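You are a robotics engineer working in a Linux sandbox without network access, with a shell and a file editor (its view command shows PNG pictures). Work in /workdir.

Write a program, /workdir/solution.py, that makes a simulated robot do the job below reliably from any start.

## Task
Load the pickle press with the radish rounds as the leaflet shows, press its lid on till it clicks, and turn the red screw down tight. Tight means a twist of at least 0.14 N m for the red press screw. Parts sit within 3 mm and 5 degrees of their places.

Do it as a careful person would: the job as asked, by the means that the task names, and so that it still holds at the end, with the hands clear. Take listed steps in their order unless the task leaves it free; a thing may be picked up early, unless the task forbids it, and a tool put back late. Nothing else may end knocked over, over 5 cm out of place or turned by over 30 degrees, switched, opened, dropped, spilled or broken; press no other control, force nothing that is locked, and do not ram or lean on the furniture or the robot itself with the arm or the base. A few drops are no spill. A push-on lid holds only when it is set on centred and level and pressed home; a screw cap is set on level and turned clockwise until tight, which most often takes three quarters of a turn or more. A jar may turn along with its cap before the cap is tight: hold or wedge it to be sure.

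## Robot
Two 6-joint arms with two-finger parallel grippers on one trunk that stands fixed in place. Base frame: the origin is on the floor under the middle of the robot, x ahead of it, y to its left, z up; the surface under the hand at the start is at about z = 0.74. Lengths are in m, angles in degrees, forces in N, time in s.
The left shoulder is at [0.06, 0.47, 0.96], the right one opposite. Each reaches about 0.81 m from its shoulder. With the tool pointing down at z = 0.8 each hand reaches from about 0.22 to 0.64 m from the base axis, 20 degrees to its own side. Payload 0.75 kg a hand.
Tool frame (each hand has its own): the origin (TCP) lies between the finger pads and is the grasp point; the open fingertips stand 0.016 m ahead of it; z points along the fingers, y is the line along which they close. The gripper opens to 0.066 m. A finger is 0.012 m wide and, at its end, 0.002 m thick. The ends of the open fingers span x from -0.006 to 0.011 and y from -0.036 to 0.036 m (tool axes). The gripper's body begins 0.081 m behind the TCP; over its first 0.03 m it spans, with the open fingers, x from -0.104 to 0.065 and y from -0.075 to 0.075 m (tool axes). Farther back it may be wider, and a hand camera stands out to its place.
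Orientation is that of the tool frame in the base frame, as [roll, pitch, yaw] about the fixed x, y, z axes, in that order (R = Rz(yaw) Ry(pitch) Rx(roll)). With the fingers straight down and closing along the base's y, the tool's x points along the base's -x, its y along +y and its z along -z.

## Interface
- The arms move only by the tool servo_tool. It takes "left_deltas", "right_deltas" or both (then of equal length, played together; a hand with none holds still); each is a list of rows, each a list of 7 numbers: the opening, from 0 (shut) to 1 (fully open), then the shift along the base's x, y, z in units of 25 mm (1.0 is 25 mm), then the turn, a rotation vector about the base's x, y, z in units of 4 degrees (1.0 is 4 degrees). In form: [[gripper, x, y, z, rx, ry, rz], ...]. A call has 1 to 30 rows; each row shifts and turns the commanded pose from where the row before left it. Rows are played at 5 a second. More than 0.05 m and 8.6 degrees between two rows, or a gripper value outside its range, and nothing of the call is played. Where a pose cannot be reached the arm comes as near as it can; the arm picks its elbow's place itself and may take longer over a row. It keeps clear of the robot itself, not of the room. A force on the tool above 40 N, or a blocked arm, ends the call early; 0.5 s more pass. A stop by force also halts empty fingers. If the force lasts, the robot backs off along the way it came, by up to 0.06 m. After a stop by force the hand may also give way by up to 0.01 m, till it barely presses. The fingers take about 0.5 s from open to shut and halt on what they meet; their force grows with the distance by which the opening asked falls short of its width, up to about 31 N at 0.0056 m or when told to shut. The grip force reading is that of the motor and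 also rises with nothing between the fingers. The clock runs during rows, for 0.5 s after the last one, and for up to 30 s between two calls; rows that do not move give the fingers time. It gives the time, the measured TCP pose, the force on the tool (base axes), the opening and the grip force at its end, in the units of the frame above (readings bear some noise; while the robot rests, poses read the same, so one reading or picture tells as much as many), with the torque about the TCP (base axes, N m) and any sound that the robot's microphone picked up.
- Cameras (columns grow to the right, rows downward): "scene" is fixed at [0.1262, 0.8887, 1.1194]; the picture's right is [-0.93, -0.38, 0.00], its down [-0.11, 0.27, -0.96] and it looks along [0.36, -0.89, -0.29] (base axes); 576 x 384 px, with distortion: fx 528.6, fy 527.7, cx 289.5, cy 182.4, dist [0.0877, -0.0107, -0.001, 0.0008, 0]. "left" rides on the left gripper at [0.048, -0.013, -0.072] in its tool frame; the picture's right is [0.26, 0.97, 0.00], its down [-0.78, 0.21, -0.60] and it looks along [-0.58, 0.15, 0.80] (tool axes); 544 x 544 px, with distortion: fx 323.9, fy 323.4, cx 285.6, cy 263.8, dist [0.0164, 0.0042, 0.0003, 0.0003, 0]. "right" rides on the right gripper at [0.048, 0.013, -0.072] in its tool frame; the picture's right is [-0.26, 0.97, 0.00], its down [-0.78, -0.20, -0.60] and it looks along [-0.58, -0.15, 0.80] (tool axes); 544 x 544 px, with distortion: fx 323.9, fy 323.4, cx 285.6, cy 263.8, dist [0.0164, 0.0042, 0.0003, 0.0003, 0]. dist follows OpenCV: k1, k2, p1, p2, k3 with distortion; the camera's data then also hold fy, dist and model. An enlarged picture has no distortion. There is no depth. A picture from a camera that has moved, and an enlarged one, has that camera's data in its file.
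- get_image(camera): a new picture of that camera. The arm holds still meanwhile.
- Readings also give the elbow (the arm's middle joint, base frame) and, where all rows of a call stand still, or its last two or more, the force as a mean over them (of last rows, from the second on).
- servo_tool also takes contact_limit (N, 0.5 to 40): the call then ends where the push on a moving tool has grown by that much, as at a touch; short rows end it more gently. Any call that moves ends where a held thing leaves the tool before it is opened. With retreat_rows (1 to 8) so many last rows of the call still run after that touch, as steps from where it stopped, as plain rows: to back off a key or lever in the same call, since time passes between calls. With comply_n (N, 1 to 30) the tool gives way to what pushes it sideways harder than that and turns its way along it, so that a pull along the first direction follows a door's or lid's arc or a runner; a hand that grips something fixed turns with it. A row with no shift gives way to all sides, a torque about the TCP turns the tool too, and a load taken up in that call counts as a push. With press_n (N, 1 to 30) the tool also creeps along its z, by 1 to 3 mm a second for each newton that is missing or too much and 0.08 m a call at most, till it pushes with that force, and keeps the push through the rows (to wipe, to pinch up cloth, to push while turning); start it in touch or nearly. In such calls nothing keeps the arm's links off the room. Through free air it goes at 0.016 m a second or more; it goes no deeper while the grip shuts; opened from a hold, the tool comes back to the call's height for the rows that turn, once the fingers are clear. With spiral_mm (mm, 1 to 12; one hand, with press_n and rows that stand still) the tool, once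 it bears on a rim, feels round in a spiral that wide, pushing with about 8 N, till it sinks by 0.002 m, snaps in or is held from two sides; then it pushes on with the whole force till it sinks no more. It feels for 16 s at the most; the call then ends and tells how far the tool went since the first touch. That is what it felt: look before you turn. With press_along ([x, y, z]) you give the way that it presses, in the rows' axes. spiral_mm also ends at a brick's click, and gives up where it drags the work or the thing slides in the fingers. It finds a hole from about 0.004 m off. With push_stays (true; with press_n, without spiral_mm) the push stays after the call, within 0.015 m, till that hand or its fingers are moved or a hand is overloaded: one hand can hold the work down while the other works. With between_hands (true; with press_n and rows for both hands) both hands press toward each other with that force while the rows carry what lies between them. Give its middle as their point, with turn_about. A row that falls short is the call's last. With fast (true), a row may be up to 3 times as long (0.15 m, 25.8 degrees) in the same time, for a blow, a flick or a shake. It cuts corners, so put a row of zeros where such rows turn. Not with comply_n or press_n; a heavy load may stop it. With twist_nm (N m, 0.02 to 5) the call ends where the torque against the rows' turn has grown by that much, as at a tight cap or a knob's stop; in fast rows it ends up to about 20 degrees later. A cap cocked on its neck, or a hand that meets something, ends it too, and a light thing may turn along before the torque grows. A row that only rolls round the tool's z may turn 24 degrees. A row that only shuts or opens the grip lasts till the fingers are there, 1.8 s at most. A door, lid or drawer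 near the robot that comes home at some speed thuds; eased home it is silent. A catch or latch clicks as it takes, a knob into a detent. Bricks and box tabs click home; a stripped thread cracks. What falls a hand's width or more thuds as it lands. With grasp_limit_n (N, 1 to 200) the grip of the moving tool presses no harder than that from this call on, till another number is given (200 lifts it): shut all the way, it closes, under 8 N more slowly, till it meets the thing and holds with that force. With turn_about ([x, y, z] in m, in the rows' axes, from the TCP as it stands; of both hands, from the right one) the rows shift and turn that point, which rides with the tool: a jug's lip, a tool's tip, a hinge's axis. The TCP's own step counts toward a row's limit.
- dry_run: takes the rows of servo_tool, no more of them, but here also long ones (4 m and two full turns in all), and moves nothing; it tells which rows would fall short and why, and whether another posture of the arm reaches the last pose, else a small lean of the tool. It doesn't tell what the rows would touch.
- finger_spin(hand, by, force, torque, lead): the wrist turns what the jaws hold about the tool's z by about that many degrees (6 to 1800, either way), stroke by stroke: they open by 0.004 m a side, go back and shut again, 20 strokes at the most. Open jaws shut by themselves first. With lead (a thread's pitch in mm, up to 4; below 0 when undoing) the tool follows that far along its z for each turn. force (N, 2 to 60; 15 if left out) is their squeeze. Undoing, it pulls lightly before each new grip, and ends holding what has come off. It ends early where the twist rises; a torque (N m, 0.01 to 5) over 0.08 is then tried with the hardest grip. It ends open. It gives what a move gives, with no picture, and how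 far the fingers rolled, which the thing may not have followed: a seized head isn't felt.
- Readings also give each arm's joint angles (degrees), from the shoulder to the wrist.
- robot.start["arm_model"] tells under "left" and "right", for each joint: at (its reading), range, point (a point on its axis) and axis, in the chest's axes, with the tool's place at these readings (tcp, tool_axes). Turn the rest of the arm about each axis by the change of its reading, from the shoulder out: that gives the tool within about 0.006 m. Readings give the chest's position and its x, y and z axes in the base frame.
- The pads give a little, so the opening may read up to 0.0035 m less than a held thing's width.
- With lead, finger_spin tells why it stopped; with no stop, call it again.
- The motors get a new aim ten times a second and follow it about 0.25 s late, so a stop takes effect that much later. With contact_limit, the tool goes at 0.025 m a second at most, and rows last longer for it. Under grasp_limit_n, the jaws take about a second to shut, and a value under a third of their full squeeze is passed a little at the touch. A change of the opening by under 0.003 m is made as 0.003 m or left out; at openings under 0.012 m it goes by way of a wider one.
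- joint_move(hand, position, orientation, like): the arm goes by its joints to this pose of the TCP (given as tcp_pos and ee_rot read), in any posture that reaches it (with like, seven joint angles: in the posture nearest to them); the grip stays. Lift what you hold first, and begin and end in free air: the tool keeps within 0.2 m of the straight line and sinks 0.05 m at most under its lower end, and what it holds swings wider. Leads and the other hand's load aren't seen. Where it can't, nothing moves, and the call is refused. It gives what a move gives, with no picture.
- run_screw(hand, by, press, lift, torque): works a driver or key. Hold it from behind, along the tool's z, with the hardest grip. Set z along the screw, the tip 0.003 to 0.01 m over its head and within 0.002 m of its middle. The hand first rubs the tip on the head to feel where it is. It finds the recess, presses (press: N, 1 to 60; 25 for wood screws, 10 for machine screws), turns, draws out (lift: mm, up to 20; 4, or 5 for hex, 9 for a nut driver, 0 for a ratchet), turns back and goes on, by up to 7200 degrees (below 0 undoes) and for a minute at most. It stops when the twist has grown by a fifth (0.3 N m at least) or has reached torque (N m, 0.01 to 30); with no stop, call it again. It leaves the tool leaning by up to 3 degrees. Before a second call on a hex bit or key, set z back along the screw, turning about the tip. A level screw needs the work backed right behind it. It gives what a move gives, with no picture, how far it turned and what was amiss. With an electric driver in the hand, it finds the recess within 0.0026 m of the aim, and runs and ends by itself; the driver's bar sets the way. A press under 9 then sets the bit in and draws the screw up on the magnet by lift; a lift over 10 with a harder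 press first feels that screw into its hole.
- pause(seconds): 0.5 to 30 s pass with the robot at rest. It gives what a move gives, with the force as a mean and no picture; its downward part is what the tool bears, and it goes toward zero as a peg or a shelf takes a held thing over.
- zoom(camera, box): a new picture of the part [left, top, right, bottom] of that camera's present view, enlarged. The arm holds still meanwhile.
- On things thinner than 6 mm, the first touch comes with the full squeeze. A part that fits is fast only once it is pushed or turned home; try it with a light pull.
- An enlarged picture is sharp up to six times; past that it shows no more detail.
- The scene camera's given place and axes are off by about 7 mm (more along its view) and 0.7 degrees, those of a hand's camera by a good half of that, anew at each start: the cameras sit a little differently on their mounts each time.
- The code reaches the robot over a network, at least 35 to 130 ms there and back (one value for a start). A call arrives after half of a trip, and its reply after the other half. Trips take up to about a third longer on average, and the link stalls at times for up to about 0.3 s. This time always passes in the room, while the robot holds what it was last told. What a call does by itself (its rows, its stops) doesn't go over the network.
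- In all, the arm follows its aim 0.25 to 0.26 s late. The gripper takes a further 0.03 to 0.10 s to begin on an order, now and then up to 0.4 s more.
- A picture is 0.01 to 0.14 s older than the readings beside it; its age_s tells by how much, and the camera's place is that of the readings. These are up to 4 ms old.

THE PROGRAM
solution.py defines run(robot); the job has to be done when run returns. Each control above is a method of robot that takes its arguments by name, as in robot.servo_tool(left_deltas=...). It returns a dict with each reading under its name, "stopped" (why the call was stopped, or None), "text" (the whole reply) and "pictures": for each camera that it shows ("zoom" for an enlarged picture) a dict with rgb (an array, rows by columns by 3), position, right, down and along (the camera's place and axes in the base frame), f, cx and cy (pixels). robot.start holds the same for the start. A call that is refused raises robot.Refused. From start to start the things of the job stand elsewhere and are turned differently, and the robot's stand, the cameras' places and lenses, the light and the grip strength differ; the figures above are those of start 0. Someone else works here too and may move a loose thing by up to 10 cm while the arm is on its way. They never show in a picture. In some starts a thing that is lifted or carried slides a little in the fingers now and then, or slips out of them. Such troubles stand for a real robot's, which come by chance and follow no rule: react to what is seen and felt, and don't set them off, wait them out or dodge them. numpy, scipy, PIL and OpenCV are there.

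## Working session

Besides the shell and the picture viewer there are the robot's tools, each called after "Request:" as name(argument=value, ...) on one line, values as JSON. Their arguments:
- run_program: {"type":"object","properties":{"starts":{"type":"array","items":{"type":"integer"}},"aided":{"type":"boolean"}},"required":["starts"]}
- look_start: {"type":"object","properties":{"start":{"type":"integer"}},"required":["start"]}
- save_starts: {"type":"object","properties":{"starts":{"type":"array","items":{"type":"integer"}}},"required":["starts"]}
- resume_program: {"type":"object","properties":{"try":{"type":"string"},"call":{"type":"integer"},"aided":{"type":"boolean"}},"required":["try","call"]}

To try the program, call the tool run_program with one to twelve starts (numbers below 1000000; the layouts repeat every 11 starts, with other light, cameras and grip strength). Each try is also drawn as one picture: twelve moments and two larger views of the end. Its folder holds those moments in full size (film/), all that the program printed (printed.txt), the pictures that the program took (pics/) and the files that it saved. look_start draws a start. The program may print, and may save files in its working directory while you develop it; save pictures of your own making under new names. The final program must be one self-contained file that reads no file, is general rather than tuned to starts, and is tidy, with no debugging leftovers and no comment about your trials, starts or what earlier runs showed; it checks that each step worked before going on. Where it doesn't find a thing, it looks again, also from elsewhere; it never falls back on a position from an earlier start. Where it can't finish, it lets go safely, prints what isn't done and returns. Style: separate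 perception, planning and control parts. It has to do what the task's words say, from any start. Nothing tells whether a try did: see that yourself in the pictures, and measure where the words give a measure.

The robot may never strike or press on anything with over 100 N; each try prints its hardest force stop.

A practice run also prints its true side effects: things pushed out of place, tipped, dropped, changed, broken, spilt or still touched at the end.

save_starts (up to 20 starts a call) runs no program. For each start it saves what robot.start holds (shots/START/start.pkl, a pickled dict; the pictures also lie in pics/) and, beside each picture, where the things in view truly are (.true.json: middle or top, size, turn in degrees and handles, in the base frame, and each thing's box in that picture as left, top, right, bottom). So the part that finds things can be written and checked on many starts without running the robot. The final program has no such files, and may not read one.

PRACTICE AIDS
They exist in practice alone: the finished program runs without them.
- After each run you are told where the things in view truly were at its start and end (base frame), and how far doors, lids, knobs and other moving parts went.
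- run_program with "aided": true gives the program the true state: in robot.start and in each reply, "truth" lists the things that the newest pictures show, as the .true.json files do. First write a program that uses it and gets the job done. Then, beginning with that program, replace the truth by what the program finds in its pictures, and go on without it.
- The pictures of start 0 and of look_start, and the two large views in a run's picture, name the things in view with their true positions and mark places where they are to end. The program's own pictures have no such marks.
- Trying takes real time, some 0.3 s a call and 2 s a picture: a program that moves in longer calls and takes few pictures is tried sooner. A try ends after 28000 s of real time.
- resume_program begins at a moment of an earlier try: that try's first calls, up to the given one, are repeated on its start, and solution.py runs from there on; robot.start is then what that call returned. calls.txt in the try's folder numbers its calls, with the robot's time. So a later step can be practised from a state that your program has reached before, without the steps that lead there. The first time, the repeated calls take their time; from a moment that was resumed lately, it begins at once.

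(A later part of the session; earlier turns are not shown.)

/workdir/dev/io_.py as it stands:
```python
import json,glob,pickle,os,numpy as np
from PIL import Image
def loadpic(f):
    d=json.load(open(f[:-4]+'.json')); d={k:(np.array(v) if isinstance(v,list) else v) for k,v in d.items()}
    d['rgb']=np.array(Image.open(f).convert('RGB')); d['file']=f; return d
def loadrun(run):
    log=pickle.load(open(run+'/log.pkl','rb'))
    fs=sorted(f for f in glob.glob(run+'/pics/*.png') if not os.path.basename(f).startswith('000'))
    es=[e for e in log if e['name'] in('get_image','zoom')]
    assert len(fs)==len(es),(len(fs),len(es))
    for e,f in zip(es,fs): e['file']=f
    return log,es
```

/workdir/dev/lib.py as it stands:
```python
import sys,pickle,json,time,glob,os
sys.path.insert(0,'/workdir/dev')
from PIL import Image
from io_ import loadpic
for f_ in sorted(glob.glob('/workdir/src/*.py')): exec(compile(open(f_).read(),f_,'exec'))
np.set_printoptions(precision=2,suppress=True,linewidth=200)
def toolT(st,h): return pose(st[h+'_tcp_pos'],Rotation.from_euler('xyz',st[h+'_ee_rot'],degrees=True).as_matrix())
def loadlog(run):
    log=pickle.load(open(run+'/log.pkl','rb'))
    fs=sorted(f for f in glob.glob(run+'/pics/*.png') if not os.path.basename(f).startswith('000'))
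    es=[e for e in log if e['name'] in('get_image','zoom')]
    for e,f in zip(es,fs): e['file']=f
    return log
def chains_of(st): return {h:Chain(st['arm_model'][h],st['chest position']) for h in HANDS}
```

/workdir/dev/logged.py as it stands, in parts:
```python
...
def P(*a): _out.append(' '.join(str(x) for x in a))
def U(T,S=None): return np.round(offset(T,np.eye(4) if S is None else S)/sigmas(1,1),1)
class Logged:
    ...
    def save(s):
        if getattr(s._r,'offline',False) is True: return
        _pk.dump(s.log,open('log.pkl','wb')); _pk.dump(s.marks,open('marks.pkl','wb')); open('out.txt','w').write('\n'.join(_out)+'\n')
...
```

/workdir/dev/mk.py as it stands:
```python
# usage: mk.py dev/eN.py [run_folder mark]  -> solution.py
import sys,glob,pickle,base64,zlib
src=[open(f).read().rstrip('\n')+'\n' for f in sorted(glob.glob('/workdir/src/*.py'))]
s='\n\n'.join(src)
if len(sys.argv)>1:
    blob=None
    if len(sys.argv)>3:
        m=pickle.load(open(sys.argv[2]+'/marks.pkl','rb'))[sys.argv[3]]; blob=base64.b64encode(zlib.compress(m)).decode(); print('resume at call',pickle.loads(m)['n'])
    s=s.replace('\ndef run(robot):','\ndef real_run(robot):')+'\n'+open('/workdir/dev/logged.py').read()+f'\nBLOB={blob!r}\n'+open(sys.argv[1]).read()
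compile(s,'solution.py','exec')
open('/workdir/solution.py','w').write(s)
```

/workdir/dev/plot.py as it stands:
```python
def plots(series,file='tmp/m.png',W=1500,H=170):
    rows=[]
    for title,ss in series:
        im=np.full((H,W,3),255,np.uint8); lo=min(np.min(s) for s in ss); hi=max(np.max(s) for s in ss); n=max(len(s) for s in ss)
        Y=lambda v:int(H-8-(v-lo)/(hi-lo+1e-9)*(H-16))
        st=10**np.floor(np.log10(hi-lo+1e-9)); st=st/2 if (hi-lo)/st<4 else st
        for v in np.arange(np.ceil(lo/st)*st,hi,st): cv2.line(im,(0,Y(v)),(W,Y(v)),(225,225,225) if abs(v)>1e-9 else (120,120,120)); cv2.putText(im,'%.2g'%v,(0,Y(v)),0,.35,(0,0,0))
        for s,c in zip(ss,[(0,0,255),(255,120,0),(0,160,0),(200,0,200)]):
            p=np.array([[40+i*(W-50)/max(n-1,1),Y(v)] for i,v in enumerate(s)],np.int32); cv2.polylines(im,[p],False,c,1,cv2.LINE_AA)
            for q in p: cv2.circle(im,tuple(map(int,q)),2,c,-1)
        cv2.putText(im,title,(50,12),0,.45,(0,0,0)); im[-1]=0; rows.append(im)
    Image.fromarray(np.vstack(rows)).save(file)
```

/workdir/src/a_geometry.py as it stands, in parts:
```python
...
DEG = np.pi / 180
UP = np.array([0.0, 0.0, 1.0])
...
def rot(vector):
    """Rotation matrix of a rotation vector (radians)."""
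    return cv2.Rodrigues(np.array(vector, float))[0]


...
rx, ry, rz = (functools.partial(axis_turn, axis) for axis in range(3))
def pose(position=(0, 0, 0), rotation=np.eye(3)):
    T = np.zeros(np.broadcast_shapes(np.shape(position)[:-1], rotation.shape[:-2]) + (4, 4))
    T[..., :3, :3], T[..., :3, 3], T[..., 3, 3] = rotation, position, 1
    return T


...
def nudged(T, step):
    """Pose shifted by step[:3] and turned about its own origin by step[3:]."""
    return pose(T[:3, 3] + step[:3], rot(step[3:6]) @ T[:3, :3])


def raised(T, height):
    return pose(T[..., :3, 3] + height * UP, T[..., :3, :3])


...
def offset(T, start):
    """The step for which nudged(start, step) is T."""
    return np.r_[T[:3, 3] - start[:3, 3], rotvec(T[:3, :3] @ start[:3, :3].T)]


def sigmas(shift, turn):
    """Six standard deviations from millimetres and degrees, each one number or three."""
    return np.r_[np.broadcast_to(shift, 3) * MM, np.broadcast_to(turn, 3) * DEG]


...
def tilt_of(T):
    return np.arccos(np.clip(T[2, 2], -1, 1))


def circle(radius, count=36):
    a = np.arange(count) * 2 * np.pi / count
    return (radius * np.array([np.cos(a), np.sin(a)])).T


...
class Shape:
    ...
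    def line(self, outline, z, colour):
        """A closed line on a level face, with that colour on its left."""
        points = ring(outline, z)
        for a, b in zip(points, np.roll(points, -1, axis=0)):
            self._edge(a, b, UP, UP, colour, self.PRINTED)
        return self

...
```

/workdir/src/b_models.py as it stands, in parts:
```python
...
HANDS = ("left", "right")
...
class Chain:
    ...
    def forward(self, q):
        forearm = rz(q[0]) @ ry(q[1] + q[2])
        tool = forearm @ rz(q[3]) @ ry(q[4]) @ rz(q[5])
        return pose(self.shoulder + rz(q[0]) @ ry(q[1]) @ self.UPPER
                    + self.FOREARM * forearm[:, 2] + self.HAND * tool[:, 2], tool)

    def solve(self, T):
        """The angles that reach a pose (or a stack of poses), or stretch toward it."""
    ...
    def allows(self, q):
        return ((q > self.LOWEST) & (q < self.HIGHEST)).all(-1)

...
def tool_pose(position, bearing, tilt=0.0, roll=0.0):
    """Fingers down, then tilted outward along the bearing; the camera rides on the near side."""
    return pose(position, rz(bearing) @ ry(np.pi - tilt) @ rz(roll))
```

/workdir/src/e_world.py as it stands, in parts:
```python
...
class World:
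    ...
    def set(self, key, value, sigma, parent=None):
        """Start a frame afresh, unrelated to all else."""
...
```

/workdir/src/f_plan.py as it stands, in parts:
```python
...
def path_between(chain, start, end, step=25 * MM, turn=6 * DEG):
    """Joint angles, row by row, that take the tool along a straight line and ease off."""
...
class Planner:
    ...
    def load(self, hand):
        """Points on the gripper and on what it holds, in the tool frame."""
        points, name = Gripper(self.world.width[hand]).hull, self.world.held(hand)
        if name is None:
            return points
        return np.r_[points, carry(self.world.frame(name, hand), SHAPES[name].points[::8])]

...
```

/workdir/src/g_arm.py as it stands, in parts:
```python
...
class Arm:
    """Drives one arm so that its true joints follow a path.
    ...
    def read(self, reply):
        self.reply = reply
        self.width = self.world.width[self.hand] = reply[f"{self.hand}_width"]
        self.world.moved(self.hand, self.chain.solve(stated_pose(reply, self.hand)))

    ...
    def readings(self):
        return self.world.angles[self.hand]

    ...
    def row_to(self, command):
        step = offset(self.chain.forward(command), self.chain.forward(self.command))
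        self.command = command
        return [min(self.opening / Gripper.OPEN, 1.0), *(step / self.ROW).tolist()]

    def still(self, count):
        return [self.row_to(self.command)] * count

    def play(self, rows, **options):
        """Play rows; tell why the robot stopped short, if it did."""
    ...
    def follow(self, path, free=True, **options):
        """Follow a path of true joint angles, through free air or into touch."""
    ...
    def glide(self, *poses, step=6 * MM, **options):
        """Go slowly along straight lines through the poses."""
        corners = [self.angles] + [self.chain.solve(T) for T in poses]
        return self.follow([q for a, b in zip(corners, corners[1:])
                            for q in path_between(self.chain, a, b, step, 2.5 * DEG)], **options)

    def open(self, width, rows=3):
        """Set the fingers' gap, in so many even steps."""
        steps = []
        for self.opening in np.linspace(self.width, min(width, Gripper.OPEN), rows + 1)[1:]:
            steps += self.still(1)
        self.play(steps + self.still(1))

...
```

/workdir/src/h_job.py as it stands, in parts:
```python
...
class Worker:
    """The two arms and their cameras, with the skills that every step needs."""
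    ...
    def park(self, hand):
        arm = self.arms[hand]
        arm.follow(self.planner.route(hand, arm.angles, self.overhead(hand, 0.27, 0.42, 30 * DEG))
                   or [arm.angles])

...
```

```bash
cd /workdir && ls runs; export OMP_NUM_THREADS=1; cat > tmp/a.py <<'E'
import pickle,glob
for f in sorted(glob.glob('runs/*/log.pkl')):
    log=pickle.load(open(f,'rb'))
    sv=[e for e in log if e['name']=='servo_tool']
    odd=[(e['n'] if 'n' in e else i) for i,e in enumerate(log) if e.get('stopped') or any('out of reach' in k for k in e)]
    print(f,len(log),len(sv),odd[:8],set(e['name'] for e in log)-{'servo_tool','get_image','start','zoom'}, log[0]['left_ee_rot'],log[0]['left_tcp_pos'])
log=pickle.load(open('runs/012_start0/log.pkl','rb'))
print([e['text'] for e in log if e['n']==85][0])
E
python3 tmp/a.py
```

```text
002_start0
003_start7
004_start0
004_start11
005_start0
006_start0
006_start100
006_start101
006_start102
006_start103
006_start104
006_start105
006_start106
006_start107
006_start108
006_start109
007_start0
008_start103
009_start0
010_start0
011_start0
012_start0
runs/004_start0/log.pkl 92 64 [75] set() [179.5, -1.1, 179.8] [0.3792, 0.2711, 0.9883]
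runs/004_start11/log.pkl 92 64 [75] set() [179.2, -0.9, 179.8] [0.3434, 0.2917, 1.0082]
runs/005_start0/log.pkl 45 15 [] set() [179.5, -1.1, 179.8] [0.3792, 0.2711, 0.9883]
runs/006_start0/log.pkl 191 163 [] set() [179.3, -1.0, 179.8] [0.3795, 0.2715, 0.9883]
runs/006_start100/log.pkl 33 18 [] set() [179.0, -0.8, 179.8] [0.3361, 0.1089, 1.0304]
runs/006_start101/log.pkl 33 18 [] set() [179.0, -0.6, 179.7] [0.279, 0.0787, 1.0561]
runs/006_start102/log.pkl 33 18 [] set() [179.2, -0.8, 179.8] [0.3679, 0.1986, 0.9892]
runs/006_start103/log.pkl 33 18 [] set() [179.0, -0.8, 179.9] [0.3348, 0.1125, 0.9869]
runs/006_start104/log.pkl 33 18 [] set() [179.0, -1.0, 179.8] [0.4013, 0.1118, 0.9646]
runs/006_start105/log.pkl 33 18 [] set() [178.9, -0.7, 179.7] [0.3442, 0.0781, 0.9655]
runs/006_start106/log.pkl 33 18 [] set() [178.7, -0.9, 179.7] [0.351, 0.0263, 0.9647]
runs/006_start107/log.pkl 33 18 [] set() [179.1, -0.9, 179.7] [0.382, 0.1667, 0.9662]
runs/006_start108/log.pkl 33 18 [] set() [179.8, -1.1, 179.9] [0.3996, 0.3803, 1.0952]
runs/006_start109/log.pkl 33 18 [] set() [179.3, -1.0, 179.9] [0.3573, 0.2852, 1.0354]
runs/007_start0/log.pkl 121 120 [] set() [179.3, -1.0, 179.8] [0.3795, 0.2715, 0.9883]
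runs/008_start103/log.pkl 190 189 [] set() [179.0, -0.8, 179.9] [0.3348, 0.1125, 0.9869]
runs/009_start0/log.pkl 219 182 [] {'joint_move'} [179.3, -1.0, 179.8] [0.3795, 0.2715, 0.9883]
runs/011_start0/log.pkl 55 28 [] set() [179.3, -1.0, 179.8] [0.3795, 0.2715, 0.9883]
runs/012_start0/log.pkl 81 46 [85, 101] set() [-179.0, -12.5, 133.2] [0.4102, 0.0747, 0.8966]
time: 154.7
left_tcp_pos: [0.2668, 0.4173, 1.0014]
left_ee_rot: [-179.9, 29.1, 178.6]
left_force: [1.7, -1.8, 0.8]
left_wrist_torque: [-0.01, -0.01, 0.04]
left_width: 0.0446
left_grip_force: 0.0
left_joint angles: [24.5, -46.7, 0.0, 143.0, -12.9, 57.3, 27.5]
left_elbow: [-0.1019, 0.544, 1.209]
right_tcp_pos: [0.4086, 0.1088, 0.8157]
right_ee_rot: [-165.9, 25.0, -85.4]
right_force: [-5.4, -9.7, 0.8]
right_wrist_torque: [0.1, -0.07, -0.03]
right_width: 0.0386
right_grip_force: 5.8
right_joint angles: [58.1, 59.6, 0.0, 43.8, 3.6, 48.4, -35.1]
right_elbow: [0.212, -0.225, 1.0611]
right joints allow a turn about the tool's z of: [210.0, -140.0]
chest position: [0.0002, -0.0, 0.9597]
chest axes: [[1.0, 0.0, 0.0001], [0.0, 1.0, 0.0], [-0.0001, 0.0, 1.0]]
stopped in row 13 (right hand): the held thing left the tool; the commanded pose is now the measured one
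```

```bash
cd /workdir && export OMP_NUM_THREADS=1; cat > dev/arm1.py <<'E'
exec(open('/workdir/dev/lib.py').read())
from scipy.optimize import least_squares
ROW=Arm.ROW
def frames(ch,q):
    R0=rz(q[...,0]); R1=R0@ry(q[...,1]); R2=R0@ry(q[...,1]+q[...,2]); R3=R2@rz(q[...,3]); R4=R3@ry(q[...,4]); R5=R4@rz(q[...,5])
    el=R1@ch.UPPER; wr=el+ch.FOREARM*R2[...,2]
    return R0,R2,R3,R5,el,wr
def torques(ch,q,p):
    # p: m_upper, m_fore, cx, cz (hand mass 1)
    R0,R2,R3,R5,el,wr=frames(ch,q); g=-UP
    hand=R5@np.array([p[2],0,p[3]]); fore=0.15*R2[...,2]
    t=lambda arm,ax:(np.cross(arm,g)*ax).sum(-1)
    y=R0[...,1]
    return np.stack([0*q[...,0],t(p[0]*el/2+p[1]*(el+fore)+wr+hand,y),t(p[1]*fore+wr-el+hand,y),t(hand,R2[...,2]),t(hand,R3[...,1]),t(hand,R5[...,2])],-1)
def dataset(runs,hand,skip=()):
    log=[]
    for r in runs:
        l=pickle.load(open(r+'/log.pkl','rb')); log+=l if not log else l[1:]
    st=log[0]; ch=chains_of(st)[hand]; steps=[]; calls=[]; prev=ch.solve(toolT(st,hand))
    for i,e in enumerate(log[1:]):
        if e['name']=='joint_move' or e.get('stopped') or any('out of reach' in k for k in e): break
        if e['name']!='servo_tool': continue
        q=ch.solve(toolT(e,hand)); rows=e['args'].get(hand+'_deltas')
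        if rows:
            a=len(steps); steps+=[np.array(r[1:])*ROW for r in rows]
            if e.get('n',i) not in skip: calls.append((a,len(steps),prev,q,e.get('n',i)))
        prev=q
    shift=np.cumsum([s[:3] for s in steps],0); Rs=[]; R=np.eye(3)
    for s in steps: R=rot(s[3:])@R; Rs.append(R)
    return dict(ch=ch,T0=toolT(st,hand),shift=shift,R=np.array(Rs),calls=calls,name=runs[-1]+hand[0])
def predict(d,c0,p,k,f0,f1):
    T0=nudged(d['T0'],c0); c=d['ch'].solve(pose(T0[:3,3]+d['shift'],d['R']@T0[:3,:3]))
    tau=torques(d['ch'],c,p); mid=c+k*tau; band=f0+f1*np.abs(tau)
    if 'A' not in d:
        d['A']=np.array([x[0] for x in d['calls']]); d['B']=np.array([x[1] for x in d['calls']]); d['q0']=np.array([x[2] for x in d['calls']]); d['q1']=np.array([x[3] for x in d['calls']])
    q=d['q0'].copy()
    for t in range((d['B']-d['A']).max()):
        i=np.minimum(d['A']+t,d['B']-1); q=np.clip(q,mid[i]-band[i],mid[i]+band[i])
    return q
if __name__=='__main__':
  sets=[(['runs/004_start0'],()),(['runs/004_start11'],()),(['runs/006_start0'],()),(['runs/011_start0','runs/012_start0'],list(range(33,49))+list(range(64,70))+[83]),(['runs/008_start103'],()),(['runs/007_start0'],())]
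  for runs,skip in sets:
   for h in HANDS:
    try: d=dataset(runs,h,skip)
    except Exception as e: continue
    if len(d['calls'])<15: continue
    def res(x):
        k=np.r_[0,x[6:11]]*DEG; f0=x[11:17]*DEG; f1=np.r_[0,x[17:22]]*DEG
        r=(d['q1'] if 'q1' in d else np.array([c[3] for c in d['calls']]))-predict(d,x[:6]*sigmas(1,1),(1.,1.,-.01,.08),k,f0,f1)
        return np.r_[(r/DEG).ravel(),.003*x[:3],.02*x[3:6],.005*x[6:]]
    x0=np.r_[np.zeros(6),np.ones(5),.2*np.ones(6),.3*np.ones(5)]
    s=least_squares(res,x0,loss='soft_l1',f_scale=.2,diff_step=1e-4); x=s.x; r=s.fun[:-22].reshape(-1,6)
    print(d['name'][5:],len(r),'c0',x[:6],'\n   k',x[6:11],'f0',x[11:17],'f1',x[17:],'rms',r.std(0))
E
python3 dev/arm1.py
```

```text
006_start0l 82 c0 [ 1.35 -0.54  7.77 -0.62 -0.91 -0.02] 
   k [ 1.25  1.34  2.16 -1.36  1.02] f0 [ 0.23  0.13  0.93 -0.1   0.21  0.3 ] f1 [ 0.64 -0.76  2.07 -3.86  0.15] rms [0.08 0.17 0.33 0.17 0.29 0.21]
006_start0r 81 c0 [ 0.13  1.31  9.85  1.19 -0.58  0.04] 
   k [  1.3    0.33 -13.05   6.33   2.26] f0 [ 0.3   0.08 -4.79  0.08  0.26  0.25] f1 [ 0.75 11.71 10.85 -4.9  -1.86] rms [0.1  0.12 0.31 0.13 0.25 0.21]
012_start0l 22 c0 [ 3.98  3.    0.04 -1.11 -0.15  2.05] 
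   k [ 0.62 -0.38  1.39  0.18  1.07] f0 [ 3.12 -0.31  2.07  0.96 -0.02  1.84] f1 [ 1.1  -1.64  0.13  0.54  0.35] rms [28.92 30.6  50.68 74.35 10.54 70.49]
008_start103l 85 c0 [ 1.13 -2.    9.39 -1.14 -0.91 -0.06] 
   k [  1.25   1.26   9.39   5.38 -31.46] f0 [ 0.33  0.18 -0.32  0.15  0.12  0.22] f1 [ 0.57  1.89 -6.75  1.48 25.19] rms [0.08 0.09 0.15 0.15 0.19 0.17]
008_start103r 104 c0 [ 0.28 -0.88  6.68  0.52 -0.94 -0.11] 
   k [  1.26   0.96   2.85   8.31 -12.21] f0 [ 0.32  0.29 -0.88  0.06 -0.18  0.36] f1 [  0.57   2.96   6.35   8.49 -19.24] rms [0.05 0.09 0.15 0.12 0.21 0.15]
007_start0l 119 c0 [-0.63  1.03  8.59 -0.76 -0.79 -0.04] 
   k [  2.26   0.   -21.85 -32.91   3.38] f0 [ 0.26  2.66 -0.58  0.17  0.33  0.36] f1 [ -3.52   2.92 -12.72 -15.79  -1.39] rms [0.1  0.12 0.12 0.12 0.14 0.15]
007_start0r 119 c0 [ 5.51  6.03  1.88  1.18 -0.36  0.02] 
   k [ -0.97   6.31  -7.34 -13.35   1.69] f0 [ 0.22  0.28 -0.3   0.19 -0.76  0.28] f1 [ 0.55  1.99 25.8  38.59 -2.12] rms [0.08 0.09 0.19 0.14 0.19 0.12]
```

```bash
cd /workdir && export OMP_NUM_THREADS=1; cat > dev/e8.py <<'E'
def experiment(R):
    job=Worker(R); w=job.world; rng=np.random.default_rng(int(R.start['left_tcp_pos'][0]*1e4))
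    for a in job.arms.values(): a.command=a.readings.copy()
    def both(paths):
        n=max(len(p) for p in paths.values()); rows={}
        for h,p in paths.items():
            a=job.arms[h]; p=list(p)+[p[-1]]*(n-len(p)+1); rows[h]=[a.row_to(q) for q in p]
        for k in range(0,n+1,30):
            r=R.servo_tool(**{h+'_deltas':rows[h][k:k+30] for h in HANDS})
    for big in range(26):
        goal={}
        for h in HANDS:
            ch=w.chains[h]; s=np.sign(ch.shoulder[1])
            while True:
                b=-s*rng.uniform(-5,22)*DEG; p=ch.shoulder+rng.uniform(.3,.58 if big>5 else .45)*rz(b)[:,0]; p[2]=rng.uniform(.92,.96)
                T=pose(p,rot(np.r_[rng.normal(0,17*DEG,2),0])@tool_pose(p,b,0,rng.uniform(-70,70)*DEG)[:3,:3]); q=ch.solve(T)
                if ch.allows(q) and q[2]>36*DEG and q[4]>30*DEG and abs(q[3])<60*DEG and p[0]<.6 and tilt_of(T)>145*DEG: break
            goal[h]=q
        both({h:path_between(w.chains[h],job.arms[h].command,goal[h]) for h in HANDS})
        for small in range(5):
            n=[1,2,4,8,2][small]; paths={}
            for h in HANDS:
                c=job.arms[h].command; sg=np.where(c>goal[h],-1,1)*np.where(rng.random(6)<.75,1,-1)
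                d=sg*rng.uniform([.5,1.5,1,.5,.5,.5],[1.5,2.8,2.6,2,2.5,2.5])*DEG
                paths[h]=np.linspace(c,c+d,n+1)[1:]
            both({h:[x for a,b in zip([job.arms[h].command]+list(p),p) for x in (np.linspace(a,b,3)[1:] if np.linalg.norm(offset(w.chains[h].forward(a),w.chains[h].forward(b))[:3])>.048 else [b])] for h,p in paths.items()})
E
python3 dev/mk.py dev/e8.py
```

```text
(no output)
```

Request:
run_program(starts=[0,103,107])

```text
start 0: the program ran to its end; ended at 288 s after 156 calls; force stops 0; side effects: none; picture: runs/013_start0/film.png
truly, at the start (base frame, m): pickle press tub middle [0.442, 0.082, 0.773], turned -90.0 degrees; drain rack middle [0.31, 0.095, 0.753], turned -88.0 degrees; pressure plate middle [0.314, 0.222, 0.751], turned -88.0 degrees; radish round middle [0.35, -0.068, 0.755], turned -105.0 degrees; radish round middle [0.576, 0.023, 0.751], turned 79.0 degrees; radish round middle [0.408, -0.05, 0.759], turned -90.0 degrees; radish round middle [0.58, -0.048, 0.751], turned 79.0 degrees; pickle press lid middle [0.455, 0.261, 0.757], turned -86.0 degrees; red press screw middle [0.598, 0.239, 0.761], turned 84.0 degrees; steel tea infuser middle [0.283, -0.13, 0.762], turned -90.0 degrees; tea ball middle [0.353, -0.13, 0.751], turned -90.0 degrees; radish dish middle [0.395, -0.025, 0.744], turned -90.0 degrees; blue guest cup middle [0.423, -0.13, 0.773], turned -90.0 degrees; wooden saucer middle [0.523, -0.13, 0.746], turned -90.0 degrees; screw holder middle [0.565, 0.17, 0.755], turned -90.0 degrees; pink napkin middle [0.367, -0.33, 0.746], its own corners [[0.253, -0.239, 0.744], [0.266, -0.483, 0.753], [0.369, -0.256, 0.745], [0.502, -0.224, 0.744]], 66% lying open
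truly, at the end (base frame, m): pickle press tub middle [0.442, 0.082, 0.773], turned -90.0 degrees; drain rack middle [0.31, 0.095, 0.753], turned -88.0 degrees; pressure plate middle [0.314, 0.222, 0.751], turned -88.0 degrees; radish round middle [0.35, -0.068, 0.755], turned -105.0 degrees; radish round middle [0.576, 0.023, 0.751], turned 79.0 degrees; radish round middle [0.408, -0.05, 0.759], turned -90.0 degrees; radish round middle [0.58, -0.048, 0.751], turned 79.0 degrees; pickle press lid middle [0.455, 0.261, 0.757], turned -86.0 degrees; red press screw middle [0.598, 0.239, 0.761], turned 84.0 degrees; napkin tray middle [0.65, -0.32, 0.749], turned -90.0 degrees; pink napkin middle [0.367, -0.33, 0.746], its own corners [[0.253, -0.239, 0.744], [0.266, -0.483, 0.753], [0.369, -0.256, 0.745], [0.502, -0.224, 0.744]], 66% lying open; screw holder middle [0.565, 0.17, 0.755], turned -90.0 degrees; blue cup lid middle [0.62, -0.16, 0.755], turned -90.0 degrees; wooden saucer middle [0.523, -0.13, 0.746], turned -90.0 degrees; blue guest cup middle [0.423, -0.13, 0.773], turned -90.0 degrees

start 103: the program ran to its end; ended at 299 s after 156 calls; force stops 0; side effects: none; picture: runs/013_start103/film.png
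truly, at the start (base frame, m): pickle press tub middle [0.453, -0.055, 0.773], turned -90.0 degrees; drain rack middle [0.314, -0.051, 0.753], turned -95.0 degrees; pressure plate middle [0.401, 0.082, 0.751], turned -4.0 degrees; radish round middle [0.281, -0.158, 0.759], turned -94.0 degrees; radish round middle [0.35, -0.162, 0.759], turned -94.0 degrees; radish round middle [0.465, -0.19, 0.759], turned -97.0 degrees; radish round middle [0.613, -0.119, 0.751], turned 125.0 degrees; pickle press lid middle [0.593, 0.125, 0.757], turned 176.0 degrees; red press screw middle [0.622, -0.21, 0.761], turned -108.0 degrees; blue guest cup middle [0.423, -0.28, 0.773], turned -90.0 degrees; tea ball middle [0.353, -0.28, 0.751], turned -90.0 degrees; steel tea infuser middle [0.283, -0.28, 0.762], turned -90.0 degrees; screw holder middle [0.565, 0.02, 0.755], turned -90.0 degrees; wooden saucer middle [0.523, -0.28, 0.746], turned -90.0 degrees; radish dish middle [0.384, -0.164, 0.744], turned -94.0 degrees; pink napkin middle [0.367, -0.48, 0.746], its own corners [[0.253, -0.389, 0.744], [0.266, -0.633, 0.753], [0.369, -0.406, 0.745], [0.502, -0.374, 0.744]], 66% lying open
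truly, at the end (base frame, m): pickle press tub middle [0.453, -0.055, 0.773], turned -90.0 degrees; drain rack middle [0.314, -0.051, 0.753], turned -95.0 degrees; pressure plate middle [0.401, 0.082, 0.751], turned -4.0 degrees; radish round middle [0.281, -0.158, 0.759], turned -94.0 degrees; radish round middle [0.35, -0.162, 0.759], turned -94.0 degrees; radish round middle [0.465, -0.19, 0.759], turned -97.0 degrees; radish round middle [0.613, -0.119, 0.751], turned 125.0 degrees; pickle press lid middle [0.593, 0.125, 0.757], turned 176.0 degrees; red press screw middle [0.622, -0.21, 0.761], turned -108.0 degrees; pink napkin middle [0.367, -0.48, 0.746], its own corners [[0.253, -0.389, 0.744], [0.266, -0.633, 0.753], [0.369, -0.406, 0.745], [0.502, -0.374, 0.744]], 66% lying open; napkin tray middle [0.65, -0.47, 0.749], turned -90.0 degrees; blue guest cup middle [0.423, -0.28, 0.773], turned -90.0 degrees; wooden saucer middle [0.523, -0.28, 0.746], turned -90.0 degrees; blue cup lid middle [0.62, -0.31, 0.755], turned -90.0 degrees; tea ball middle [0.353, -0.28, 0.751], turned -90.0 degrees; steel tea infuser middle [0.283, -0.28, 0.762], turned -90.0 degrees

start 107: the program ran to its end; ended at 290 s after 156 calls; force stops 0; side effects: none; picture: runs/013_start107/film.png
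truly, at the start (base frame, m): pickle press tub middle [0.461, 0.049, 0.773], turned -90.0 degrees; drain rack middle [0.295, 0.044, 0.753], turned -83.0 degrees; pressure plate middle [0.313, 0.212, 0.751], turned -91.0 degrees; radish round middle [0.288, -0.072, 0.759], turned 30.0 degrees; radish round middle [0.462, -0.094, 0.759], turned 118.0 degrees; radish round middle [0.631, 0.167, 0.751], turned 95.0 degrees; radish round middle [0.551, -0.09, 0.759], turned -164.0 degrees; pickle press lid middle [0.445, 0.214, 0.757], turned -92.0 degrees; red press screw middle [0.634, 0.083, 0.761], turned -145.0 degrees; steel tea infuser middle [0.283, -0.18, 0.762], turned -90.0 degrees; tea ball middle [0.353, -0.18, 0.751], turned -90.0 degrees; blue guest cup middle [0.423, -0.18, 0.773], turned -90.0 degrees; radish dish middle [0.423, -0.072, 0.744], turned -95.0 degrees; screw holder middle [0.565, 0.12, 0.755], turned -90.0 degrees; wooden saucer middle [0.523, -0.18, 0.746], turned -90.0 degrees; pink napkin middle [0.367, -0.38, 0.746], its own corners [[0.253, -0.289, 0.744], [0.266, -0.533, 0.753], [0.369, -0.306, 0.745], [0.502, -0.274, 0.744]], 66% lying open
truly, at the end (base frame, m): pickle press tub middle [0.461, 0.049, 0.773], turned -90.0 degrees; drain rack middle [0.295, 0.044, 0.753], turned -83.0 degrees; pressure plate middle [0.313, 0.212, 0.751], turned -91.0 degrees; radish round middle [0.288, -0.072, 0.759], turned 30.0 degrees; radish round middle [0.462, -0.094, 0.759], turned 118.0 degrees; radish round middle [0.631, 0.167, 0.751], turned 95.0 degrees; radish round middle [0.551, -0.09, 0.759], turned -164.0 degrees; pickle press lid middle [0.445, 0.214, 0.757], turned -92.0 degrees; red press screw middle [0.634, 0.083,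 0.761], turned -145.0 degrees; pink napkin middle [0.367, -0.38, 0.746], its own corners [[0.253, -0.289, 0.744], [0.266, -0.533, 0.753], [0.369, -0.306, 0.745], [0.502, -0.274, 0.744]], 66% lying open; blue guest cup middle [0.423, -0.18, 0.773], turned -90.0 degrees; tea ball middle [0.353, -0.18, 0.751], turned -90.0 degrees; steel tea infuser middle [0.283, -0.18, 0.762], turned -90.0 degrees; wooden saucer middle [0.523, -0.18, 0.746], turned -90.0 degrees; napkin tray middle [0.65, -0.37, 0.749], turned -90.0 degrees; blue cup lid middle [0.62, -0.21, 0.755], turned -90.0 degrees
```

```bash
cd /workdir && export OMP_NUM_THREADS=1; cat > dev/arm2.py <<'E'
exec(open('/workdir/dev/arm1.py').read().split("if __name__")[0])
D=[dataset([f'runs/013_start{s}'],h) for s in (0,103,107) for h in HANDS]
for d in D: predict(d,np.zeros(6),(1,1,0,.1),np.zeros(6),np.zeros(6),np.zeros(6))
def fit(d,p):
    def res(x):
        k=np.r_[0,x[6:11]]*DEG; f0=x[11:17]*DEG; f1=np.r_[0,x[17:22]]*DEG
        r=d['q1']-predict(d,x[:6]*sigmas(1,1),p,k,f0,f1)
        return np.r_[(r/DEG).ravel(),.003*x[:3],.02*x[3:6],.01*x[6:]]
    x0=np.r_[0,0,7,0,0,0,np.ones(5),.2*np.ones(6),.3*np.ones(5)]
    s=least_squares(res,x0,loss='soft_l1',f_scale=.2,x_scale=1.,diff_step=None); return s.x,s.fun[:-22].reshape(-1,6)
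out=[]
for d in D:
    x,r=fit(d,(1.,1.,-.01,.08)); out.append((x,r))
    print(d['name'][5:],len(r),'c0',x[:6],'\n   k',x[6:11],'f0',x[11:17],'f1',x[17:],'rms',r.std(0))
R=np.array([r for x,r in out]).reshape(6,26,6,6); print(R.std((0,1)))
pickle.dump((D,out),open('tmp/arm2.pkl','wb'))
E
python3 dev/arm2.py
```

```text
013_start0l 156 c0 [ 1.79 -1.03  6.48 -0.77 -0.97  0.04] 
   k [ 1.34  1.11  6.96  4.49 -6.36] f0 [0.24 0.09 0.34 0.11 0.12 0.32] f1 [ 0.72  0.25  0.42 -3.71 -1.47] rms [0.14 0.21 0.31 0.13 0.24 0.21]
013_start0r 156 c0 [ 1.77  1.97 10.93  1.2  -0.94  0.08] 
   k [1.41 1.04 6.02 5.78 0.53] f0 [ 0.23  0.21 -0.16  0.12  0.05  0.27] f1 [ 0.55  1.4   0.22  2.24 -2.36] rms [0.16 0.2  0.3  0.14 0.23 0.22]
013_start103l 156 c0 [ 0.97 -1.71  8.3  -0.98 -0.81 -0.01] 
   k [ 1.37  1.02  7.51  6.11 11.44] f0 [0.35 0.12 0.55 0.12 0.07 0.25] f1 [ 0.67 -0.2   0.78  0.56 -2.41] rms [0.12 0.15 0.19 0.14 0.19 0.21]
013_start103r 156 c0 [ 1.    0.11  5.11  0.48 -0.85 -0.09] 
   k [1.37 1.03 4.8  3.1  9.74] f0 [0.33 0.15 0.52 0.11 0.08 0.31] f1 [ 0.7  -0.23  1.98  1.09  6.41] rms [0.11 0.19 0.18 0.13 0.18 0.19]
013_start107l 156 c0 [ 0.23 -1.84  8.22 -0.9  -0.9   0.05] 
   k [ 1.47  0.68  5.33  7.34 15.46] f0 [0.25 0.07 0.37 0.09 0.1  0.32] f1 [ 0.78  0.18  1.58 -0.45  1.73] rms [0.11 0.16 0.25 0.14 0.21 0.19]
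013_start107r 156 c0 [ 1.41  1.82 10.8   1.09 -0.98  0.05] 
   k [1.35 1.19 6.57 1.12 6.08] f0 [ 0.29  0.15 -0.27  0.11  0.16  0.37] f1 [  0.67   1.74   0.87  -0.7  -13.25] rms [0.12 0.16 0.24 0.12 0.19 0.18]
[[0.13 0.18 0.27 0.14 0.21 0.22]
 [0.14 0.19 0.3  0.14 0.24 0.2 ]
 [0.14 0.18 0.25 0.13 0.21 0.19]
 [0.12 0.17 0.22 0.13 0.18 0.19]
 [0.11 0.16 0.22 0.14 0.19 0.2 ]
 [0.12 0.18 0.22 0.13 0.2  0.2 ]]
```

```bash
cd /workdir && export OMP_NUM_THREADS=1; cat dev/plot.py; cat > tmp/a.py <<'E'
exec(open('/workdir/dev/arm1.py').read().split("if __name__")[0])
D,out=pickle.load(open('tmp/arm2.pkl','rb'))
im=np.full((6*200,1500,3),255,np.uint8)
for col,di in enumerate((0,2)):
  d=D[di]; x,r=out[di]; T0=nudged(d['T0'],x[:6]*sigmas(1,1)); c=d['ch'].solve(pose(T0[:3,3]+d['shift'],d['R']@T0[:3,:3]))[d['B']-1]
  tau=torques(d['ch'],c,(1,1,-.01,.08)); e=(d['q1']-c)/DEG; sg=np.sign(d['q1']-d['q0'])
  for j in range(6):
    X=tau[:,j] if j in(1,2,3,4) else c[:,j]; X=(X-X.min())/np.ptp(X)*700+20+750*col
    m=np.median(e[:,j])
    for y in np.arange(-1,1.1,.5): cv2.line(im,(750*col,int(j*200+100-y*70)),(750*col+740,int(j*200+100-y*70)),(220,220,220))
    cv2.putText(im,f'j{j} med {m:.2f}',(750*col+5,j*200+15),0,.45,(0,0,0))
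    for k in range(len(c)): cv2.circle(im,(int(X[k]),int(j*200+100-(e[k,j]-m)*70)),2 if k%6 else 4,(255,0,0) if sg[k,j]>0 else (0,0,255) if sg[k,j]<0 else (0,160,0),-1)
Image.fromarray(im).save('tmp/m.png')
E
python3 tmp/a.py
```

```text
def plots(series,file='tmp/m.png',W=1500,H=170):
    rows=[]
    for title,ss in series:
        im=np.full((H,W,3),255,np.uint8); lo=min(np.min(s) for s in ss); hi=max(np.max(s) for s in ss); n=max(len(s) for s in ss)
        Y=lambda v:int(H-8-(v-lo)/(hi-lo+1e-9)*(H-16))
        st=10**np.floor(np.log10(hi-lo+1e-9)); st=st/2 if (hi-lo)/st<4 else st
        for v in np.arange(np.ceil(lo/st)*st,hi,st): cv2.line(im,(0,Y(v)),(W,Y(v)),(225,225,225) if abs(v)>1e-9 else (120,120,120)); cv2.putText(im,'%.2g'%v,(0,Y(v)),0,.35,(0,0,0))
        for s,c in zip(ss,[(0,0,255),(255,120,0),(0,160,0),(200,0,200)]):
            p=np.array([[40+i*(W-50)/max(n-1,1),Y(v)] for i,v in enumerate(s)],np.int32); cv2.polylines(im,[p],False,c,1,cv2.LINE_AA)
            for q in p: cv2.circle(im,tuple(map(int,q)),2,c,-1)
        cv2.putText(im,title,(50,12),0,.45,(0,0,0)); im[-1]=0; rows.append(im)
    Image.fromarray(np.vstack(rows)).save(file)
```

View /workdir/tmp/m.png

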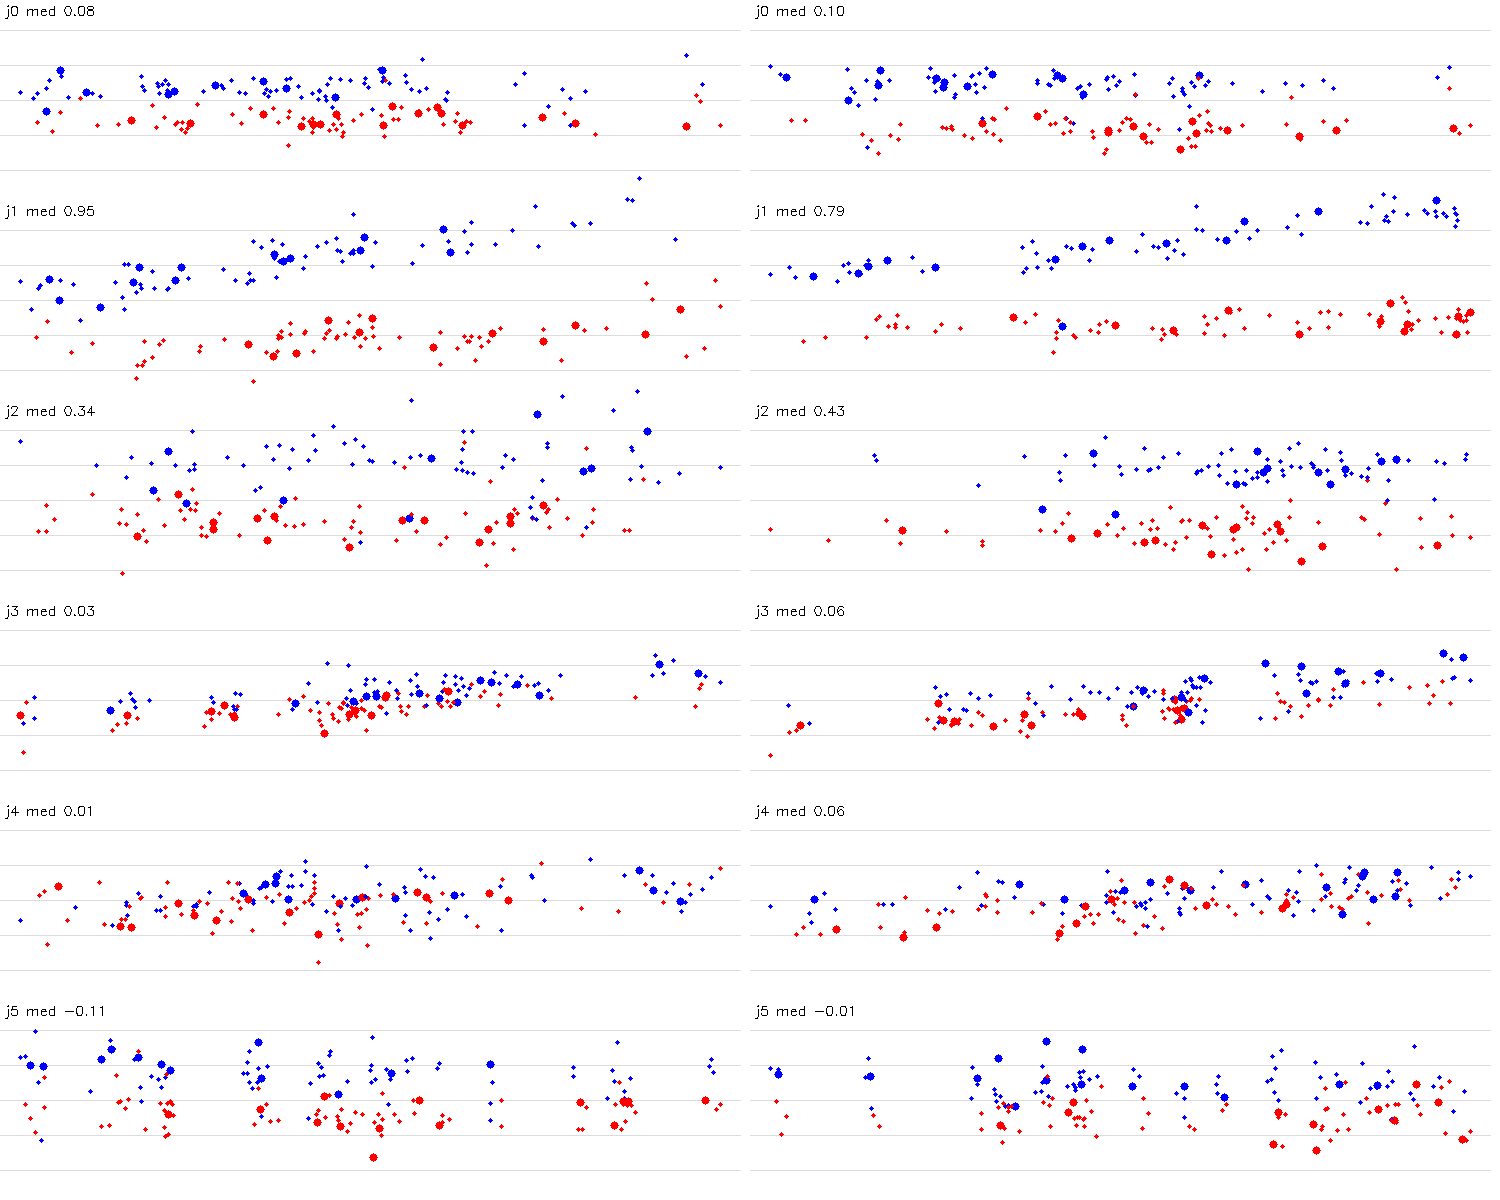

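```bash
cd /workdir && export OMP_NUM_THREADS=1; cat > tmp/a.py <<'E'
exec(open('/workdir/dev/arm1.py').read().split("if __name__")[0])
D,out=pickle.load(open('tmp/arm2.pkl','rb'))
Rs=[];Cs=[];Ss=[];Vs=[];Ms=[]
for d,(x,r) in zip(D,out):
    ch=d['ch']; C=np.array([offset(ch.forward(q),ch.forward(q-e*DEG))/sigmas(1,1) for q,e in zip(d['q1'],r)])
    T0=nudged(d['T0'],x[:6]*sigmas(1,1)); c=ch.solve(pose(T0[:3,3]+d['shift'],d['R']@T0[:3,:3]))
    Rs.append(r);Cs.append(C);Ss.append(np.sign(c[d['B']-2]-c[d['B']-3])); Vs.append(np.abs(c[d['B']-2]-c[d['B']-3])/DEG); Ms.append((d['q1']-d['q0'])/DEG)
    print('cart',C.std(0),'ac1',np.array([np.corrcoef(r[1:,j],r[:-1,j])[0,1] for j in range(6)]),'ac2',np.array([np.corrcoef(r[2:,j],r[:-2,j])[0,1] for j in range(6)]),'ac6',np.array([np.corrcoef(r[6:,j],r[:-6,j])[0,1] for j in range(6)]))
r=np.concatenate(Rs); S=np.concatenate(Ss); V=np.concatenate(Vs); print(np.corrcoef(r.T))
for k in range(6): print('overshoot by call type',k,(r*S)[k::6].mean(0),(r*S)[k::6].std(0))
# periodic error in the angle?
for j in range(6):
    best=[]
    for d,(x,r) in zip(D,out):
        f=np.arange(1,600,.25); q=d['q1'][:,j]; a=np.abs(np.exp(1j*f[:,None]*q)@(r[:,j]-r[:,j].mean()))*2/len(q); best.append(f'{f[a.argmax()]:.0f}:{a.max():.2f}')
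    print(j,best)
E
python3 tmp/a.py
```

```text
cart [0.98 0.85 1.03 0.12 0.16 0.14] ac1 [ 0.45  0.4   0.44 -0.09  0.35  0.14] ac2 [0.25 0.19 0.08 0.05 0.09 0.09] ac6 [ 0.11  0.24  0.18 -0.01  0.08  0.11]
cart [0.93 1.03 0.95 0.12 0.16 0.15] ac1 [0.42 0.24 0.26 0.04 0.13 0.17] ac2 [0.33 0.21 0.16 0.11 0.14 0.11] ac6 [ 0.28 -0.06 -0.15  0.15 -0.1   0.16]
cart [0.59 0.72 0.71 0.13 0.15 0.14] ac1 [ 0.51  0.51  0.37 -0.05  0.26  0.18] ac2 [0.54 0.49 0.33 0.2  0.15 0.25] ac6 [ 0.47  0.39  0.22  0.   -0.04  0.22]
cart [0.66 0.63 0.96 0.11 0.14 0.15] ac1 [0.21 0.66 0.19 0.03 0.37 0.04] ac2 [0.22 0.67 0.26 0.07 0.29 0.13] ac6 [ 0.16  0.65  0.16 -0.08  0.24 -0.1 ]
cart [0.78 0.7  0.82 0.14 0.15 0.13] ac1 [0.29 0.18 0.38 0.11 0.22 0.18] ac2 [0.21 0.27 0.3  0.07 0.05 0.18] ac6 [0.08 0.24 0.42 0.11 0.12 0.05]
cart [0.81 0.77 0.98 0.11 0.16 0.14] ac1 [0.26 0.37 0.29 0.16 0.13 0.12] ac2 [0.22 0.27 0.23 0.1  0.14 0.24] ac6 [0.14 0.32 0.28 0.06 0.21 0.26]
[[ 1.    0.07 -0.01 -0.42 -0.06  0.61]
 [ 0.07  1.   -0.71 -0.01  0.32  0.05]
 [-0.01 -0.71  1.   -0.02 -0.7   0.  ]
 [-0.42 -0.01 -0.02  1.    0.08 -0.51]
 [-0.06  0.32 -0.7   0.08  1.   -0.06]
 [ 0.61  0.05  0.   -0.51 -0.06  1.  ]]
overshoot by call type 0 [-0.   -0.   -0.01 -0.01 -0.   -0.03] [0.09 0.13 0.19 0.09 0.16 0.15]
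overshoot by call type 1 [ 0.03 -0.03 -0.02  0.01 -0.05 -0.02] [0.14 0.19 0.3  0.14 0.24 0.2 ]
overshoot by call type 2 [ 0.01  0.01 -0.04 -0.01 -0.    0.02] [0.14 0.18 0.25 0.13 0.21 0.19]
overshoot by call type 3 [-0.    0.01  0.03  0.01  0.02 -0.01] [0.12 0.17 0.22 0.13 0.18 0.19]
overshoot by call type 4 [-0.02  0.01  0.05 -0.01 -0.    0.04] [0.11 0.16 0.22 0.14 0.19 0.2 ]
overshoot by call type 5 [-0.01 -0.   -0.    0.01  0.04  0.  ] [0.12 0.18 0.22 0.13 0.19 0.2 ]
0 ['38:0.07', '176:0.05', '54:0.07', '17:0.04', '31:0.04', '499:0.04']
1 ['204:0.10', '529:0.08', '13:0.09', '47:0.07', '6:0.05', '22:0.09']
2 ['28:0.17', '18:0.14', '414:0.08', '48:0.08', '211:0.09', '548:0.09']
3 ['549:0.05', '576:0.05', '28:0.06', '18:0.06', '431:0.06', '18:0.06']
4 ['364:0.09', '174:0.09', '306:0.06', '37:0.08', '488:0.08', '353:0.07']
5 ['56:0.10', '10:0.11', '10:0.08', '200:0.07', '36:0.09', '4:0.08']
```

```bash
cd /workdir && export OMP_NUM_THREADS=1; cat > tmp/a.py <<'E'
exec(open('/workdir/dev/arm1.py').read().split("if __name__")[0])
D,out=pickle.load(open('tmp/arm2.pkl','rb'))
log=pickle.load(open('runs/013_start0/log.pkl','rb'))
for h,d,(x,r) in zip(HANDS,D,out):
    J=np.array([e[h+'_joint angles'] for e in log[1:]]); s=1 if h=='right' else -1
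    q=J[:,[0,1,3,4,5,6]]*[s,1,1,s,1,s]; diff=d['q1']/DEG-q
    print(diff.mean(0),diff.std(0),[np.corrcoef(diff[:,j],r[:,j])[0,1].round(2) for j in range(6)])
print(log[5]['args']['left_deltas'][:3])
E
python3 tmp/a.py
```

```text
[-0.01 -0.17  0.11  0.01  0.02 -0.06] [0.04 0.04 0.06 0.05 0.06 0.06] [np.float64(0.15), np.float64(0.0), np.float64(0.03), np.float64(0.1), np.float64(0.18), np.float64(0.09)]
[-0.   -0.17  0.12 -0.    0.01  0.05] [0.03 0.05 0.06 0.05 0.05 0.06] [np.float64(0.05), np.float64(0.09), np.float64(-0.03), np.float64(0.2), np.float64(0.09), np.float64(0.14)]
[[1.0, 0.04885294006570229, 0.04184352433857841, 0.08161093444063905, 0.008573304695700319, -0.10650486520668194, -0.010785992186910969], [1.0, 0.048140493046551214, 0.04209529309159521, 0.08210375962854233, 0.009140710665330454, -0.10642909795862533, -0.010622550073097037], [1.0, 0.04742237262622018, 0.042342843755827086, 0.08259228175199862, 0.00970624486223075, -0.10635126584098827, -0.010456521215381605]]
```

```bash
cd /workdir && export OMP_NUM_THREADS=1; cat > dev/e9.py <<'E'
def experiment(R):
    job=Worker(R); w=job.world; h='left'; a=job.arms[h]
    T=tool_pose([.42,.16,.90],-.7,10*DEG)
    job.park('right')
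    def show(tag): P(tag,U(a.pose,T),(a.readings-a.chain.solve(T))/DEG)
    for rep in range(2):
        a.follow(path_between(a.chain,a.angles,a.chain.solve(raised(T,.04)))); a.glide(T); show('down')
        for k in range(3): a.read(R.pause(seconds=.5)); show('pause')
        for k in range(8): a.play(a.still(1)); show('still1')
        for k in range(4): a.play(a.still(10)); show('still10')
    for k in range(8):
        a.play([[1,0,0,1,0,0,0],[1,0,0,0,0,0,0]]); a.play([[1,0,0,-.25,0,0,0]]*4); show('updown')
    for k in range(8):
        a.play([[1,0,0,1,0,0,0],[1,0,0,0,0,0,0]]); a.play([[1,0,0,-1,0,0,0]]); show('updown1')
    for k in range(8):
        a.play([[1,0,0,1,0,0,0],[1,0,0,0,0,0,0]]); a.play([[1,0,0,-.0625,0,0,0]]*16); show('updown16')
E
python3 dev/mk.py dev/e9.py
```

```text
(no output)
```

Request:
resume_program(try="013_start0", call=1)

```text
start 0: the program ran to its end; ended at 4 s after 0 calls; force stops 0; side effects: none; picture: runs/014_start0/film.png
truly, at the start (base frame, m): pickle press tub middle [0.442, 0.082, 0.773], turned -90.0 degrees; drain rack middle [0.31, 0.095, 0.753], turned -88.0 degrees; pressure plate middle [0.314, 0.222, 0.751], turned -88.0 degrees; radish round middle [0.35, -0.068, 0.755], turned -105.0 degrees; radish round middle [0.576, 0.023, 0.751], turned 79.0 degrees; radish round middle [0.408, -0.05, 0.759], turned -90.0 degrees; radish round middle [0.58, -0.048, 0.751], turned 79.0 degrees; pickle press lid middle [0.455, 0.261, 0.757], turned -86.0 degrees; red press screw middle [0.598, 0.239, 0.761], turned 84.0 degrees; steel tea infuser middle [0.283, -0.13, 0.762], turned -90.0 degrees; tea ball middle [0.353, -0.13, 0.751], turned -90.0 degrees; radish dish middle [0.395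, -0.025, 0.744], turned -90.0 degrees; blue guest cup middle [0.423, -0.13, 0.773], turned -90.0 degrees; wooden saucer middle [0.523, -0.13, 0.746], turned -90.0 degrees; screw holder middle [0.565, 0.17, 0.755], turned -90.0 degrees; pink napkin middle [0.367, -0.33, 0.746], its own corners [[0.253, -0.239, 0.744], [0.266, -0.483, 0.753], [0.369, -0.256, 0.745], [0.502, -0.224, 0.744]], 66% lying open
truly, at the end (base frame, m): pickle press tub middle [0.442, 0.082, 0.773], turned -90.0 degrees; drain rack middle [0.31, 0.095, 0.753], turned -88.0 degrees; pressure plate middle [0.314, 0.222, 0.751], turned -88.0 degrees; radish round middle [0.35, -0.068, 0.755], turned -105.0 degrees; radish round middle [0.576, 0.023, 0.751], turned 79.0 degrees; radish round middle [0.408, -0.05, 0.759], turned -90.0 degrees; radish round middle [0.58, -0.048, 0.751], turned 79.0 degrees; pickle press lid middle [0.455, 0.261, 0.757], turned -86.0 degrees; red press screw middle [0.598, 0.239, 0.761], turned 84.0 degrees; pink napkin middle [0.367, -0.33, 0.746], its own corners [[0.253, -0.239, 0.744], [0.266, -0.483, 0.753], [0.369, -0.256, 0.745], [0.502, -0.224, 0.744]], 66% lying open; blue guest cup middle [0.423, -0.13, 0.773], turned -90.0 degrees; napkin tray middle [0.65, -0.32, 0.749], turned -90.0 degrees; wooden saucer middle [0.523, -0.13, 0.746], turned -90.0 degrees; tea ball middle [0.353, -0.13, 0.751], turned -90.0 degrees; blue cup lid middle [0.62, -0.16, 0.755], turned -90.0 degrees; steel tea infuser middle [0.283, -0.13, 0.762], turned -90.0 degrees
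~~~~~~^^^^^^^
  File "solution.py", line 1446, in experiment
    job=Worker(R); w=job.world; h='left'; a=job.arms[h]
  File "solution.py", line 1268, in __init__
    self.eyes = Eyes(robot, self.world)
                ~~~~^^^^^^^^^^^^^^^^^^^
  File "solution.py", line 904, in __init__
    @ Picture(robot.start["pictures"][hand]).stated)
              ~~~~~~~~~~~~~~~~~~~~~~~^^^^^^
KeyError: 'left'
```

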